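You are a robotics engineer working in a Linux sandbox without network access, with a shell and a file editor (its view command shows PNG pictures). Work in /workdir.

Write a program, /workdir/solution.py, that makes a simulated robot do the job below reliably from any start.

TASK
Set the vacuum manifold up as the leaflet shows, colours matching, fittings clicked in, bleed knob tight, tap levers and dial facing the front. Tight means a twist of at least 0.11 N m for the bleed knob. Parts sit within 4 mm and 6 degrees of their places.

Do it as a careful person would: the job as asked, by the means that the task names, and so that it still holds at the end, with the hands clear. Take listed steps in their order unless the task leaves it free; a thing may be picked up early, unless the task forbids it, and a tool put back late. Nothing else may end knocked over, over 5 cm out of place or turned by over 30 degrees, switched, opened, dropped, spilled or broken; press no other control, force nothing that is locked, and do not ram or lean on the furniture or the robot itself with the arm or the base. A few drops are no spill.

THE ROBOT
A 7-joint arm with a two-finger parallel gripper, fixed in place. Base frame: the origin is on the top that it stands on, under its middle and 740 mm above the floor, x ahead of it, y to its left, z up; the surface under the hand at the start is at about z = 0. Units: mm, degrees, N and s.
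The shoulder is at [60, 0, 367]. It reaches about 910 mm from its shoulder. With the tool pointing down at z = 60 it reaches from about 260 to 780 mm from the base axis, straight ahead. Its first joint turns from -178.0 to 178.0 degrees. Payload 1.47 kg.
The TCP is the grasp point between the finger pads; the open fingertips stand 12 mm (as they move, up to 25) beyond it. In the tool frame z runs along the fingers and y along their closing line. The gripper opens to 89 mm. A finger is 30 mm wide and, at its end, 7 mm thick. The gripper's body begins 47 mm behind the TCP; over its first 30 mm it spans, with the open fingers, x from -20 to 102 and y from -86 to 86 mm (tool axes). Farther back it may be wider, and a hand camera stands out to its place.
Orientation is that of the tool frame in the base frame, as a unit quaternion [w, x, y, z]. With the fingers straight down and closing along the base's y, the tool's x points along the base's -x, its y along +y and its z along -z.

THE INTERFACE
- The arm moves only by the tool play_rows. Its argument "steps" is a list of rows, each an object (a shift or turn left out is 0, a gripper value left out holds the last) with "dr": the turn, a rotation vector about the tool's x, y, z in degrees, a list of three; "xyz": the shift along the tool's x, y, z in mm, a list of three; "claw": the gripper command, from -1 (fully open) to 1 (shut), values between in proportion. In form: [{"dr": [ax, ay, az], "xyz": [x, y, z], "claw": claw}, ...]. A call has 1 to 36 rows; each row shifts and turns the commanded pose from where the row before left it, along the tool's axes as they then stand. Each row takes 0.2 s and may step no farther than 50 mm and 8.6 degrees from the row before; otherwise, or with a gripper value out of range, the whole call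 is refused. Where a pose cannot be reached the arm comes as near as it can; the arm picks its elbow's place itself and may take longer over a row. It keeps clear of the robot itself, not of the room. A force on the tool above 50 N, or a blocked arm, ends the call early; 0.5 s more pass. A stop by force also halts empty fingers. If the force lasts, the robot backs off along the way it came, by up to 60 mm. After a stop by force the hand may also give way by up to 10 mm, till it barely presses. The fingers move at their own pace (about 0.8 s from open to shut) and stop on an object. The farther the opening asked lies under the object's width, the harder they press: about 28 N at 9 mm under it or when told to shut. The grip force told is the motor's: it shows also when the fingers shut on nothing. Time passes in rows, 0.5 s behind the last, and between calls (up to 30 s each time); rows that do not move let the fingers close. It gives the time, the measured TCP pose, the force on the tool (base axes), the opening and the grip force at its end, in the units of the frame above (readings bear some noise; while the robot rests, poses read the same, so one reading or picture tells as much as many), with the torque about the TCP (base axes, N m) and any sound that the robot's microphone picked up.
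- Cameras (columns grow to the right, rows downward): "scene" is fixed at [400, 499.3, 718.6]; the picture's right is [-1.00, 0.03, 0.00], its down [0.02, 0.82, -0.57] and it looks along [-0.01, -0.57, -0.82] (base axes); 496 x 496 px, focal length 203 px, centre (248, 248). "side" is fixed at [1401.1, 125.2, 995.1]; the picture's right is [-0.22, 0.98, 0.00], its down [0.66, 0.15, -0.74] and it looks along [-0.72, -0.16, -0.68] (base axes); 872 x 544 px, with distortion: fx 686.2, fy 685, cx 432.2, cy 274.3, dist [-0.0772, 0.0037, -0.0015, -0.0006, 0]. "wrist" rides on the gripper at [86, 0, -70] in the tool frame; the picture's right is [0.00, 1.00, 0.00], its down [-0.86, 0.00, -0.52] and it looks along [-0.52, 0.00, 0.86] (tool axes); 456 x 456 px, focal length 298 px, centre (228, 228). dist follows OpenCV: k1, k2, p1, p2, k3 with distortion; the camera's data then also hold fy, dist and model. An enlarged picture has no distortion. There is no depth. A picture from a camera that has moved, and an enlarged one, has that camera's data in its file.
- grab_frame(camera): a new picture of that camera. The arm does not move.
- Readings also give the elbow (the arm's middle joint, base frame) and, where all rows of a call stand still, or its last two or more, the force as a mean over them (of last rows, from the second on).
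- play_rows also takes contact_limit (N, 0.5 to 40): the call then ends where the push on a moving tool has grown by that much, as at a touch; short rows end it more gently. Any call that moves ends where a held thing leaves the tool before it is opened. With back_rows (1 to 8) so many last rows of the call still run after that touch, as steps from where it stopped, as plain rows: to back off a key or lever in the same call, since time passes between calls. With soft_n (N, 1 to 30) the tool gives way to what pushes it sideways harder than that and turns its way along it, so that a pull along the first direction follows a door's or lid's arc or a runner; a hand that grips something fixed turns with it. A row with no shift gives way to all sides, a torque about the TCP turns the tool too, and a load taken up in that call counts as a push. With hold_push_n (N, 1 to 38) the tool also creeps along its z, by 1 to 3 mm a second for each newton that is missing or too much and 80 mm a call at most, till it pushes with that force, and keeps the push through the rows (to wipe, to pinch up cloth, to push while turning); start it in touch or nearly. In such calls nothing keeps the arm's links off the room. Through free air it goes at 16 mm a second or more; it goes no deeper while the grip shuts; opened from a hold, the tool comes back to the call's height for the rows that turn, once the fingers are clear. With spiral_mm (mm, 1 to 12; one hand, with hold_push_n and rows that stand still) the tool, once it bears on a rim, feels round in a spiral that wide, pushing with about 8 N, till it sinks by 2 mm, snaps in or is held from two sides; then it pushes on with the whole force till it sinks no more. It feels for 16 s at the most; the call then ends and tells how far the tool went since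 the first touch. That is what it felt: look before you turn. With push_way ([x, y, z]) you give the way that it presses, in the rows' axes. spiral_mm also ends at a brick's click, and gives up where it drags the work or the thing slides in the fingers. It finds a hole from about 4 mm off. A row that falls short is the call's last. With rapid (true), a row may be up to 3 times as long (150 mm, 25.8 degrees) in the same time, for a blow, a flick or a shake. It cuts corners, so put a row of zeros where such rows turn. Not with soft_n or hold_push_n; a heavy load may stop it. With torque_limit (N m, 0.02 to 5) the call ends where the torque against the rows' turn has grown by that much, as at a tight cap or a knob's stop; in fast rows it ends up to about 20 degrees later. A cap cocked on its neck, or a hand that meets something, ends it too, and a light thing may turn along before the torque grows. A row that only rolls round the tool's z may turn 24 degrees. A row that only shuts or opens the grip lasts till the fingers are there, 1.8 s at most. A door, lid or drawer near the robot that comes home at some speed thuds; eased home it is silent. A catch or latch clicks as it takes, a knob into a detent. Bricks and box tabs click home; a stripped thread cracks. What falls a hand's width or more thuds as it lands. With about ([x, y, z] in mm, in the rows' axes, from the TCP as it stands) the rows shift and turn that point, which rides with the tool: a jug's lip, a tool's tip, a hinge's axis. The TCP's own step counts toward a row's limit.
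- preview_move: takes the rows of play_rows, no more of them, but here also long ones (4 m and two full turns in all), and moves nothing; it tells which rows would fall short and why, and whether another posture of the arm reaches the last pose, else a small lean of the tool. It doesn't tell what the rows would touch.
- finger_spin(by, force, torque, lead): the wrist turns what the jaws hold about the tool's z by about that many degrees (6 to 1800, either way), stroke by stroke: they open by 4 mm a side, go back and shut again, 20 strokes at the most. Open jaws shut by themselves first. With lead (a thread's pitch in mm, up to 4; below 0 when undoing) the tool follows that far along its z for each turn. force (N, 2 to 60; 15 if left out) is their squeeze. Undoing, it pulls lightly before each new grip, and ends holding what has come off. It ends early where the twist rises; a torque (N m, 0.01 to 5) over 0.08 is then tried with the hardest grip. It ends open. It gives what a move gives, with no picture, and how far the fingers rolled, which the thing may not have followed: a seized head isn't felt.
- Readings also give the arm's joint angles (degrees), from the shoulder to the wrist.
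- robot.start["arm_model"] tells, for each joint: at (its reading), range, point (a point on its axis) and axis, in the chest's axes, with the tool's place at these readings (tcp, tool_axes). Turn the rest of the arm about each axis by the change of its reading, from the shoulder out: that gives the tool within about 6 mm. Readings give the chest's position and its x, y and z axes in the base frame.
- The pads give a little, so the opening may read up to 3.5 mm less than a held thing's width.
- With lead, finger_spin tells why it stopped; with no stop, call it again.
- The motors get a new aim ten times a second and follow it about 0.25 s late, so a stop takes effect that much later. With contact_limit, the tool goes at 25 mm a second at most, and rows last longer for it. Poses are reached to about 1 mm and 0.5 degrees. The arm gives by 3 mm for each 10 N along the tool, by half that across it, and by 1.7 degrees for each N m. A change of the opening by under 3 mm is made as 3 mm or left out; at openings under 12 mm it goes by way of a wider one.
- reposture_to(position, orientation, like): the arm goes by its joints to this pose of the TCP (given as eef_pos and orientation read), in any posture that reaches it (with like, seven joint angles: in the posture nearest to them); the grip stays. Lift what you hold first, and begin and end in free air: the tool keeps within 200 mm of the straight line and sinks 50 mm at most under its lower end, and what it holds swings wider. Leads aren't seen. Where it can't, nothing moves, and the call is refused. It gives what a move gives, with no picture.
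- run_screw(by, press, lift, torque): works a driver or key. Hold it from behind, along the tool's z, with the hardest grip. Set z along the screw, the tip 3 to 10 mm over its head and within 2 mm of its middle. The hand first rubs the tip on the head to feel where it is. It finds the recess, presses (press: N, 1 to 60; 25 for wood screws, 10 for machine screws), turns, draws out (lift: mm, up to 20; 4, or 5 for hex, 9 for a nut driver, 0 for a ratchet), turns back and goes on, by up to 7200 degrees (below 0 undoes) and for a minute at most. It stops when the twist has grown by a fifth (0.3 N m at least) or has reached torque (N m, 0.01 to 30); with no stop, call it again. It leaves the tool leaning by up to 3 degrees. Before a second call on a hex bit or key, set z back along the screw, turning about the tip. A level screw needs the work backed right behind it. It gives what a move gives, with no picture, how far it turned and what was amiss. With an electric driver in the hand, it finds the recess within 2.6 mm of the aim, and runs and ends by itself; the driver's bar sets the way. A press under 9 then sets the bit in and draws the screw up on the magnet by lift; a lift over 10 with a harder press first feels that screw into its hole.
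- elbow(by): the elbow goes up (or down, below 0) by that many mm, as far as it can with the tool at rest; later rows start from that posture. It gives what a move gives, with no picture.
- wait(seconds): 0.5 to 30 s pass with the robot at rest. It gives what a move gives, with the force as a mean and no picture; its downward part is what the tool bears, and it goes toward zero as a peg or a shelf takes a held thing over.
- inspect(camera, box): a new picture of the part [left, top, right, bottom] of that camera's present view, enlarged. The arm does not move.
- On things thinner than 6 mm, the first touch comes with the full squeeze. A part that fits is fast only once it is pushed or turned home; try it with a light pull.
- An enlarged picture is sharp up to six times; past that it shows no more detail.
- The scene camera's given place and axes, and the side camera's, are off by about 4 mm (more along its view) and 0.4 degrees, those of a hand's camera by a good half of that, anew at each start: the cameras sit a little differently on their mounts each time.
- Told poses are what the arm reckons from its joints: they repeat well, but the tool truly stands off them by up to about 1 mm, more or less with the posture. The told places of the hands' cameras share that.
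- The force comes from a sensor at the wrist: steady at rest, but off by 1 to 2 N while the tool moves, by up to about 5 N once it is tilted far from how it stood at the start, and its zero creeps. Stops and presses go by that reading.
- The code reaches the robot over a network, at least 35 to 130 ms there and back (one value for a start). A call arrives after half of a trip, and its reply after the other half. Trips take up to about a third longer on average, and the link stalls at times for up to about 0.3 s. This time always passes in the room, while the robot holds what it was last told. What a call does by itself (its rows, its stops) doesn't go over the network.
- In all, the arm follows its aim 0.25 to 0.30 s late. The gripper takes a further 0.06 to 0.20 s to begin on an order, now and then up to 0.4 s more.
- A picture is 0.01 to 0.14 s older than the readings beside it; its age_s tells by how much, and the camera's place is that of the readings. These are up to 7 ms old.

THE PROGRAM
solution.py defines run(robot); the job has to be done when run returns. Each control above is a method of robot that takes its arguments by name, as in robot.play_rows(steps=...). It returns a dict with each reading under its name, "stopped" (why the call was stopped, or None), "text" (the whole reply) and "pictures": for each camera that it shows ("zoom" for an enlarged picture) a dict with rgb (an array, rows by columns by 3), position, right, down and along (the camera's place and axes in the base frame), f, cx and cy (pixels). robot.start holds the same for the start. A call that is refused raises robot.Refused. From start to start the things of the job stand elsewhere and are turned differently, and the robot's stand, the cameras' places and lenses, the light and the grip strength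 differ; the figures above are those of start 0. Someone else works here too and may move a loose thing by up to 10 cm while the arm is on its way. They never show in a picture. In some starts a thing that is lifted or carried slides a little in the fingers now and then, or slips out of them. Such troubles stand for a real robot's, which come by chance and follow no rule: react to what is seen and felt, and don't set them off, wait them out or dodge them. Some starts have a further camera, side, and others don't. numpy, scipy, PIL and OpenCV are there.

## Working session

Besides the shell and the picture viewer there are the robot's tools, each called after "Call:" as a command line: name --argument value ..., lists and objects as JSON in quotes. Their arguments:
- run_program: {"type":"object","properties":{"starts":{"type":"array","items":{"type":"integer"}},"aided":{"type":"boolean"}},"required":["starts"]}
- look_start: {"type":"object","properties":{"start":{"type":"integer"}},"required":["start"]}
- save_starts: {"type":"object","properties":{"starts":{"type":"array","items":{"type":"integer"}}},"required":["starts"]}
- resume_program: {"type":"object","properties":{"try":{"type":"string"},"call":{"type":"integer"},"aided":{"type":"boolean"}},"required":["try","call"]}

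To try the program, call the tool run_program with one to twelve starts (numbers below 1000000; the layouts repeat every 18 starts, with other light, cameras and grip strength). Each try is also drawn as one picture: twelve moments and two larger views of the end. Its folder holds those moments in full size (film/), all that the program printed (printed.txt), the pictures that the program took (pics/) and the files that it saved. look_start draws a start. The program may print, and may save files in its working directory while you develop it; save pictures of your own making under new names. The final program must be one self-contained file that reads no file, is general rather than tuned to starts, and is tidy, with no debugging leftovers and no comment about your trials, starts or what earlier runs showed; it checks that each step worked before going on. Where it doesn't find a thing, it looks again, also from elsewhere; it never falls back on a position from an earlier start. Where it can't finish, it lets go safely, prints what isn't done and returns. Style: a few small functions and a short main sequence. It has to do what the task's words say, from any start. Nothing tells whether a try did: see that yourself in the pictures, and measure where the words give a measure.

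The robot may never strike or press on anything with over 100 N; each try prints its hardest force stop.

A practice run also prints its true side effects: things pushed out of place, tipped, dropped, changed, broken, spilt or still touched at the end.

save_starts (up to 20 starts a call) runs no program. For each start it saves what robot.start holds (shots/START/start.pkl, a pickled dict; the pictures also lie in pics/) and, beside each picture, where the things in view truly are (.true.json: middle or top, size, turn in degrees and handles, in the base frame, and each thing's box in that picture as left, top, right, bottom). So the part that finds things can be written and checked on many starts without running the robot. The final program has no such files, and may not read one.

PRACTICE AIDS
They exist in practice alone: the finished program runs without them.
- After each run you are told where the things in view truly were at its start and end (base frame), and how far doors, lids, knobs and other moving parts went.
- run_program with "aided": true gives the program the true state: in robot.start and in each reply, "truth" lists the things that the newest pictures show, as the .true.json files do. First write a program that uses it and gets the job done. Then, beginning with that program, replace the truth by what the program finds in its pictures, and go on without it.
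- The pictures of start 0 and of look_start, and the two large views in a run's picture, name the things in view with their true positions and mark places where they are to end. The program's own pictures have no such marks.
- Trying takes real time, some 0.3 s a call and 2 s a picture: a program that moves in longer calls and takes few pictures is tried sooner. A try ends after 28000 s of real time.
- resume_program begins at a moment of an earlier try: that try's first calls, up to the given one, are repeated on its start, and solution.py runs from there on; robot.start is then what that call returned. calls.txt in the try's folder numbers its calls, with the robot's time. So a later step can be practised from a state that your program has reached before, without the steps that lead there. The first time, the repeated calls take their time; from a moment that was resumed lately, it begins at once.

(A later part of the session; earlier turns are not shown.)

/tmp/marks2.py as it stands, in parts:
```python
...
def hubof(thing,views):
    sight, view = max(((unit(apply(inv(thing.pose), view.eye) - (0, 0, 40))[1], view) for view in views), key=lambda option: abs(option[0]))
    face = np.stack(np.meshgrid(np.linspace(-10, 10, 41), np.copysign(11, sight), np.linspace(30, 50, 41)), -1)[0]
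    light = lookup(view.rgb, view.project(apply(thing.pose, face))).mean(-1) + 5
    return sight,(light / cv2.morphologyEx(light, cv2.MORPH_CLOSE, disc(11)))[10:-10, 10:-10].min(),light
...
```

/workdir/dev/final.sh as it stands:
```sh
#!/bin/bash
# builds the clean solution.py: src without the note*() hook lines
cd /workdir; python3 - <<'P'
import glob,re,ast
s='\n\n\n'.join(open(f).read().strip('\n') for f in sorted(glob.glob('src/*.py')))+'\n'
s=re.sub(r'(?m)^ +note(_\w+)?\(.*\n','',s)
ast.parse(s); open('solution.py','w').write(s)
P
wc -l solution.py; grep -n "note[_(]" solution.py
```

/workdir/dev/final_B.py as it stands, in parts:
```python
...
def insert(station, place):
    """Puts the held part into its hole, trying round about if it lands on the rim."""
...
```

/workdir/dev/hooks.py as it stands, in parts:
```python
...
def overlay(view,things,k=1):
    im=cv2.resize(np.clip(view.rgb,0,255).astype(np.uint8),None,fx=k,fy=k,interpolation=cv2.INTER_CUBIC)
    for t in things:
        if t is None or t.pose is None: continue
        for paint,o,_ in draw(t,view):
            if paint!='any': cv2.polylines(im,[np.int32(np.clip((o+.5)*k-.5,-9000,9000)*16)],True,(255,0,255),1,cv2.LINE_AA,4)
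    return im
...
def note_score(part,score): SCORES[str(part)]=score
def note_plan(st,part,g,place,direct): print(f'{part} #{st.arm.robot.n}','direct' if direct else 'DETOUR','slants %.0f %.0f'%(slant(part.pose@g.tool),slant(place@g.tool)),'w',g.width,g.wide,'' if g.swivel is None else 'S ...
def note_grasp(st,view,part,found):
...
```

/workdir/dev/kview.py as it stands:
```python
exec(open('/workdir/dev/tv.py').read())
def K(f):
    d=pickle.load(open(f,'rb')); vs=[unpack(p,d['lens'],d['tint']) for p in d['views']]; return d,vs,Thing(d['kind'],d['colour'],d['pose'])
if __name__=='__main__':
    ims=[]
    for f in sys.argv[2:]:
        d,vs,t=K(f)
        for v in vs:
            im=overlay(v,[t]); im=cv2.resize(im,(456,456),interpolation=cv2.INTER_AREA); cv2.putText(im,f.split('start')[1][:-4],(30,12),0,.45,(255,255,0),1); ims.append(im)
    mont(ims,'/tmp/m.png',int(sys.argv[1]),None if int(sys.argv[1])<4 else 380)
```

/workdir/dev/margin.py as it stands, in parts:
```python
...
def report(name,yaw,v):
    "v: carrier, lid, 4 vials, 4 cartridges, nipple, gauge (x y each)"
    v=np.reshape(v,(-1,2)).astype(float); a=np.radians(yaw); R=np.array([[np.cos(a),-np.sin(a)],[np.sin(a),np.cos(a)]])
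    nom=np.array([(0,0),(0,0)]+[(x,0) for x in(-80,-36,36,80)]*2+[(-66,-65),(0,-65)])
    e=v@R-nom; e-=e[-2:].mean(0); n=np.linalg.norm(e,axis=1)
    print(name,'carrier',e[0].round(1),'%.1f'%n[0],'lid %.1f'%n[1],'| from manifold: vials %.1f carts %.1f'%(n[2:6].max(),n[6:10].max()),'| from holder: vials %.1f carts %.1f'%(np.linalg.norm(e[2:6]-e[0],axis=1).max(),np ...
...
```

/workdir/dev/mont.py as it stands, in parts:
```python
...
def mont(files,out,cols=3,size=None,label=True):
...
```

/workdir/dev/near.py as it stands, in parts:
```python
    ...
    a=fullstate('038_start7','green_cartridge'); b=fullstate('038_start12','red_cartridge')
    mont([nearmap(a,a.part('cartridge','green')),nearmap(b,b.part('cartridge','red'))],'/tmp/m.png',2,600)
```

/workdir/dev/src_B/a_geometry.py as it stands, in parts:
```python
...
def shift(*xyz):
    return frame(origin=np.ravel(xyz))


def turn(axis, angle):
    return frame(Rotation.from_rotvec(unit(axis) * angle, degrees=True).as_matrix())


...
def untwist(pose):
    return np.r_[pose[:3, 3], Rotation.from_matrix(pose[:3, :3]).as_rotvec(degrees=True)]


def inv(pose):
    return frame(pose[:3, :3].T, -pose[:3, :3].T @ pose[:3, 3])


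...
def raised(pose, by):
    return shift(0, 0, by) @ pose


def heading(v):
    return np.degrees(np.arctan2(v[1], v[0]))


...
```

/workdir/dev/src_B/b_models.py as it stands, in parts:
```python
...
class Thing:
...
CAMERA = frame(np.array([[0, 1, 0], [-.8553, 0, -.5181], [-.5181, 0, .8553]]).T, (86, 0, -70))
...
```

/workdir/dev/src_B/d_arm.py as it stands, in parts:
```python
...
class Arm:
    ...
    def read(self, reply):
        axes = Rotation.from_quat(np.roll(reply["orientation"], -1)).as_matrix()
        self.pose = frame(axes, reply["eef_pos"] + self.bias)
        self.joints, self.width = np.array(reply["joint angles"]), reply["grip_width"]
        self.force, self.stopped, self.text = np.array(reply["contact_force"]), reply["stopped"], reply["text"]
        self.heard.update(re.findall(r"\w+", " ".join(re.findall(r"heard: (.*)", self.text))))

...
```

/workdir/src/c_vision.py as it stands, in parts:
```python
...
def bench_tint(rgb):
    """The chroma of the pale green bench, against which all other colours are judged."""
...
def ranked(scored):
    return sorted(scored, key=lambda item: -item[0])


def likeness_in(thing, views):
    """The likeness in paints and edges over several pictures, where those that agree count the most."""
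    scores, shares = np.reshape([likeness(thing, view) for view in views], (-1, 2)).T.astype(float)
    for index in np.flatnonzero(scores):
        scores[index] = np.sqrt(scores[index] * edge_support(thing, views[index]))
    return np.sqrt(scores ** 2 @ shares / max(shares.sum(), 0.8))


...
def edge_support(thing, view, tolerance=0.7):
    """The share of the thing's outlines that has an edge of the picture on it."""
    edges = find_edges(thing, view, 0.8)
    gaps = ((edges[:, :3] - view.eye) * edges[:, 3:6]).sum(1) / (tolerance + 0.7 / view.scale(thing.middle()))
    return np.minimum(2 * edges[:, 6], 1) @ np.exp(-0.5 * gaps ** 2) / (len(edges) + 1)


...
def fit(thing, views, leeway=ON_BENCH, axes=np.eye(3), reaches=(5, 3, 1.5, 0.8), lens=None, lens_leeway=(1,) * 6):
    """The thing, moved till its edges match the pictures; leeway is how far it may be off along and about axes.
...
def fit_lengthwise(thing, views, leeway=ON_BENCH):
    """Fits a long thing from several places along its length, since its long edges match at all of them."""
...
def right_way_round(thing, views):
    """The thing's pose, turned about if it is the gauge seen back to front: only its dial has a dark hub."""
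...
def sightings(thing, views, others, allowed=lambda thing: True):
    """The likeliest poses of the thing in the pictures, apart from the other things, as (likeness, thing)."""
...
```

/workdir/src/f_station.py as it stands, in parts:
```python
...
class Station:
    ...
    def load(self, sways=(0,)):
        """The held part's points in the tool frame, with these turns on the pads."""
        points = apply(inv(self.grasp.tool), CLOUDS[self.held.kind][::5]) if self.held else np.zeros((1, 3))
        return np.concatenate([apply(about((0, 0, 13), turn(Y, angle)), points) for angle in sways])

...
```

```bash
cd /workdir && cat > dev/recal.py <<'P'
from PIL import Image
import os
def raw(run,name):
    d=json.load(open(f'/workdir/runs/{run}/pics/{name}.json')); d['rgb']=np.array(Image.open(f'/workdir/runs/{run}/pics/{name}.png').convert('RGB')); return d
def recal(run,wide0,wide1,close):
    "lens, tint, manifold pose from a clean run's first pictures"
    tint=bench_tint(raw(run,f'{wide0:03d}_zoom')['rgb']); lens=CAMERA.copy()
    W=lambda n: mk([raw(run,f'{n+k:03d}_zoom') for k in range(4)],tint,lens)
    man=sightings(Thing('manifold'),[W(wide0)],[])[0][1]
    view=W(wide1); view.hidden[:]=0
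    fit(Thing("fingers", pose=view.tool), [view], (0.01,) * 6, reaches=(6, 4, 2, 1, 0.6, 0.6), lens=lens, lens_leeway=(2, 2, 4, 0.01, 0.01, 0.3))
    views=[pic(run,f'{n:03d}_zoom',lens,tint) for n in close]
    man=fit(fit_lengthwise(man, views), views, reaches=(8, 5, 3, 2, 1.5, 1, 1), lens=lens, lens_leeway=(0.02, 0.02, 0.05, 0.1, 0.1, 0.03))
    print('lens',untwist(inv(CAMERA)@lens),'manifold',man.pose[:3,3],likeness_in(man,views)); return lens,tint,man.pose
P
cat > /tmp/t87.py <<'P'
exec(open('/tmp/marks2.py').read().split('rows=[]')[0]); exec(open('/workdir/dev/recal.py').read())
run='053_start87'
lens,tint,man=recal(run,7,12,(19,25,30,38))
seatp=man@shift(0,-65,23); ims=[]
for a,b in ((704,710),(726,732),(748,754),(769,775),(791,797),(812,818),(834,840),(855,861),(876,882),(898,904),(941,947),(966,972),(1033,1039),(1100,1106)):
    vs=[pic(run,f'{n}_zoom',lens,tint) for n in (a,b)]
    for v in vs: v.colour_blind=True
    o=[]
    for ang in range(0,360,20):
        f=fit(Thing('gauge',pose=raised(seatp,3*(a<950))@turn(Z,ang)),vs,(4,4,3,3,3,8)); o.append((likeness_in(f,vs)*sum(edge_support(f,v,.2) for v in vs),f))
    R=ranked(o); f=R[0][1]; print(a,'by paints %.0f'%heading(f.pose[:3,0]),'lik %.2f'%likeness_in(f,vs),'by hub %.0f'%heading(right_way_round(f,vs)[:3,0]),np.round(hubof(f,vs)[:2],2),untwist(inv(seatp)@f.pose)[:3].round(1),[(int(heading(g.pose[:3,0])),round(float(s),2)) for s,g in R[:6]])
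    if a in(704,769,855,1100): ims+=[cv2.resize(overlay(v,[f]),(380,380)) for v in vs]
mont(ims,'/tmp/m.png',4,380)
P
rm -f /tmp/m.png; OMP_NUM_THREADS=1 python3 -u /tmp/t87.py
```

```text
lens [-3.05 -1.55 -0.5   0.02 -0.01 -0.21] manifold [351.38 331.96   0.  ] 0.8431977862987555
704 by paints 44 lik 0.57 by hub -136 [-0.65  0.96] [-1.3  1.5  1.7] [(44, 0.59), (47, 0.55), (-136, 0.48), (-130, 0.45), (137, 0.38), (114, 0.37)]
726 by paints 179 lik 0.60 by hub 179 [0.49 0.96] [ 0.6 -1.4  1.2] [(179, 0.74), (0, 0.61), (-1, 0.56), (-170, 0.45), (173, 0.42), (10, 0.36)]
748 by paints 78 lik 0.74 by hub 78 [0.64 0.94] [0.8 0.3 0.7] [(77, 0.9), (77, 0.9), (-101, 0.73), (82, 0.67), (-106, 0.53), (-93, 0.46)]
769 by paints 177 lik 0.69 by hub -3 [0.46 0.33] [-0.1 -0.3  0.7] [(177, 0.82), (-1, 0.8), (170, 0.5), (-8, 0.49), (9, 0.49), (-171, 0.47)]
791 by paints -103 lik 0.65 by hub -103 [-0.65  0.12] [0.1 1.8 0.5] [(-103, 0.82), (-102, 0.8), (75, 0.79), (76, 0.76), (81, 0.58), (-94, 0.46)]
812 by paints 179 lik 0.61 by hub 179 [0.48 0.96] [ 0.2 -0.8  0.9] [(179, 0.77), (177, 0.69), (0, 0.65), (0, 0.63), (-173, 0.5), (61, 0.37)]
834 by paints 78 lik 0.75 by hub 78 [0.64 0.93] [0.9 1.3 0.6] [(78, 0.99), (78, 0.99), (82, 0.74), (-100, 0.72), (-103, 0.62), (-93, 0.47)]
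855 by paints 178 lik 0.68 by hub -2 [0.48 0.31] [ 0.3 -1.   1.2] [(177, 0.82), (-1, 0.72), (171, 0.55), (9, 0.51), (-170, 0.49), (-8, 0.49)]
876 by paints -103 lik 0.65 by hub -103 [-0.65  0.18] [-0.2  0.2  0.4] [(-102, 0.79), (-103, 0.76), (76, 0.76), (75, 0.69), (-96, 0.53), (85, 0.46)]
898 by paints 179 lik 0.61 by hub 179 [0.48 0.96] [ 0.5 -0.6  1. ] [(179, 0.77), (0, 0.66), (-1, 0.61), (174, 0.48), (-171, 0.41), (9, 0.36)]
941 by paints 178 lik 0.68 by hub -2 [0.47 0.32] [ 0.5 -0.8  1.1] [(177, 0.83), (-1, 0.75), (171, 0.53), (-171, 0.49), (-7, 0.48), (10, 0.44)]
966 by paints 178 lik 0.69 by hub -2 [0.47 0.29] [ 0.4 -1.  -0.1] [(177, 0.85), (-1, 0.73), (-8, 0.47), (-170, 0.46), (11, 0.44), (169, 0.43)]
1033 by paints 177 lik 0.68 by hub -3 [0.47 0.29] [ 0.6 -0.9 -0.3] [(177, 0.77), (-1, 0.69), (-7, 0.51), (170, 0.51), (-170, 0.45), (10, 0.45)]
1100 by paints 178 lik 0.68 by hub -2 [0.48 0.31] [ 0.4 -1.2 -0.3] [(177, 0.84), (-1, 0.71), (170, 0.5), (-8, 0.49), (61, 0.47), (-169, 0.44)]
```

View /tmp/m.png

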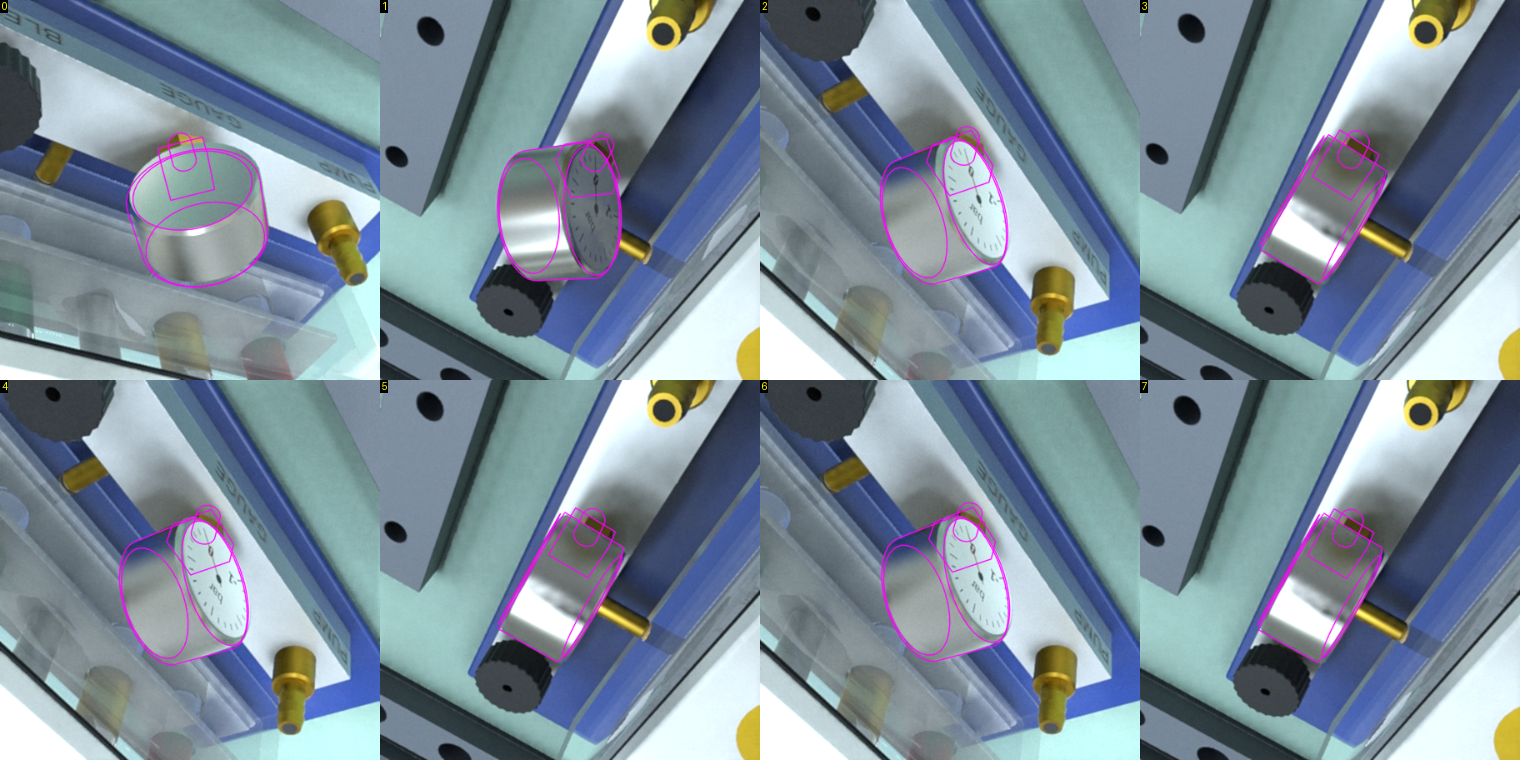

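```bash
cd /workdir && python3 - <<'P'
import sys; sys.path.insert(0,'dev')
from margin import report
report(82,0,[400,280,399,281,319,280,363,281,436,281,480,281,319,281,363,282,435,281,478,281,334,217,400,216])
report(83,0,[350,282,349,282,269,282,314,282,386,282,430,282,269,282,312,282,384,282,428,281,284,217,350,217])
report(85,-45,[447,-48,446,-47,390,9,421,-23,472,-73,503,-104,390,10,421,-21,471,-72,502,-103,354,-47,401,-94])
report(86,90,[118,-451,118,-448,118,-531,118,-486,118,-415,117,-370,118,-528,118,-484,118,-412,118,-367,183,-515,183,-449])
report(88,0,[399,332,399,332,319,332,362,332,436,331,478,331,319,333,363,332,435,332,478,332,333,267,399,267])
report(89,0,[299,332,299,332,219,333,263,332,335,333,379,333,218,332,262,333,334,332,378,332,234,267,300,267])
report(91,-45,[446,23,445,23,389,78,420,49,472,-2,503,-34,389,80,419,48,470,-3,500,-35,354,24,401,-23])
P
dev/final.sh; python3 dev/lint.py; diff dev/final_B.py solution.py; cp solution.py dev/final_C.py; md5sum solution.py; awk 'length>120' solution.py | wc -l
```

```text
82 carrier [ 0.  -1.5] 1.5 lid 1.1 | from manifold: vials 1.8 carts 2.1 | from holder: vials 1.4 carts 1.0
83 carrier [0. 0.] 0.0 lid 1.0 | from manifold: vials 1.0 carts 2.2 | from holder: vials 1.0 carts 1.4
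85 carrier [0.2 0.1] 0.2 lid 1.2 | from manifold: vials 0.7 carts 2.0 | from holder: vials 0.8 carts 0.8
86 carrier [-2.  0.] 2.0 lid 1.0 | from manifold: vials 2.0 carts 2.0 | from holder: vials 1.4 carts 1.0
88 carrier [0. 0.] 0.0 lid 0.0 | from manifold: vials 1.4 carts 1.0 | from holder: vials 1.4 carts 1.0
89 carrier [-1.  0.] 1.0 lid 1.0 | from manifold: vials 1.4 carts 2.2 | from holder: vials 1.0 carts 1.4
91 carrier [-0.5 -0.7] 0.8 lid 1.8 | from manifold: vials 2.1 carts 3.7 | from holder: vials 1.6 carts 2.1
1841 solution.py
once only ['run', '__str__']
undefined {'tries'}
attrs never read set()
169 functions; longest [(26, 'find_edges'), (26, 'outline_samples'), (27, 'tighten'), (30, 'likeness'), (33, 'fit')]
650a651,662
> def right_way_round(thing, views):
>     """The thing's pose, turned about if it is the gauge seen back to front: only its dial has a dark hub."""
>     sight, view = max(((unit(apply(inv(thing.pose), view.eye) - (0, 0, 40))[1], view) for view in views),
>                       key=lambda option: abs(option[0]))
>     if thing.kind != "gauge" or abs(sight) < 0.25:
>         return thing.pose
>     face = np.stack(np.meshgrid(np.linspace(-10, 10, 41), np.copysign(11, sight), np.linspace(30, 50, 41)), -1)[0]
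>     light = lookup(view.rgb, view.project(apply(thing.pose, face))).mean(-1) + 5
>     hub = (light / cv2.morphologyEx(light, cv2.MORPH_CLOSE, disc(11)))[10:-10, 10:-10].min() < 0.6
>     return thing.pose @ turn(Z, 180 * (hub == (sight > 0)))
> 
> 
1120a1133
>                 part.pose = right_way_round(part, views)
1471c1484
<             part.pose = found.pose
---
>             part.pose = right_way_round(found, views)
1717c1730
<     """Grips a fitting that stands in its hole by its flat faces, and turns it."""
---
>     """Grips a fitting that stands in its hole by its flat faces, and turns it. Tells whether it went along."""
1730a1744
>     return turned
1785c1799
<     """Does the next thing that the part needs. Tells whether it is finished."""
---
>     """Does the next thing that the part needs. Tells whether it is finished, or fast and not to be forced."""
1794c1808
<         turn_to_front(station, part)
---
>         return not turn_to_front(station, part) and part.done
1825a1840
>     to_do += [f"turning the {part} to the front" for part in station.parts if part.done and not part.square]
4f19683a88682cc72990d31e95ce4b47  solution.py
0
```

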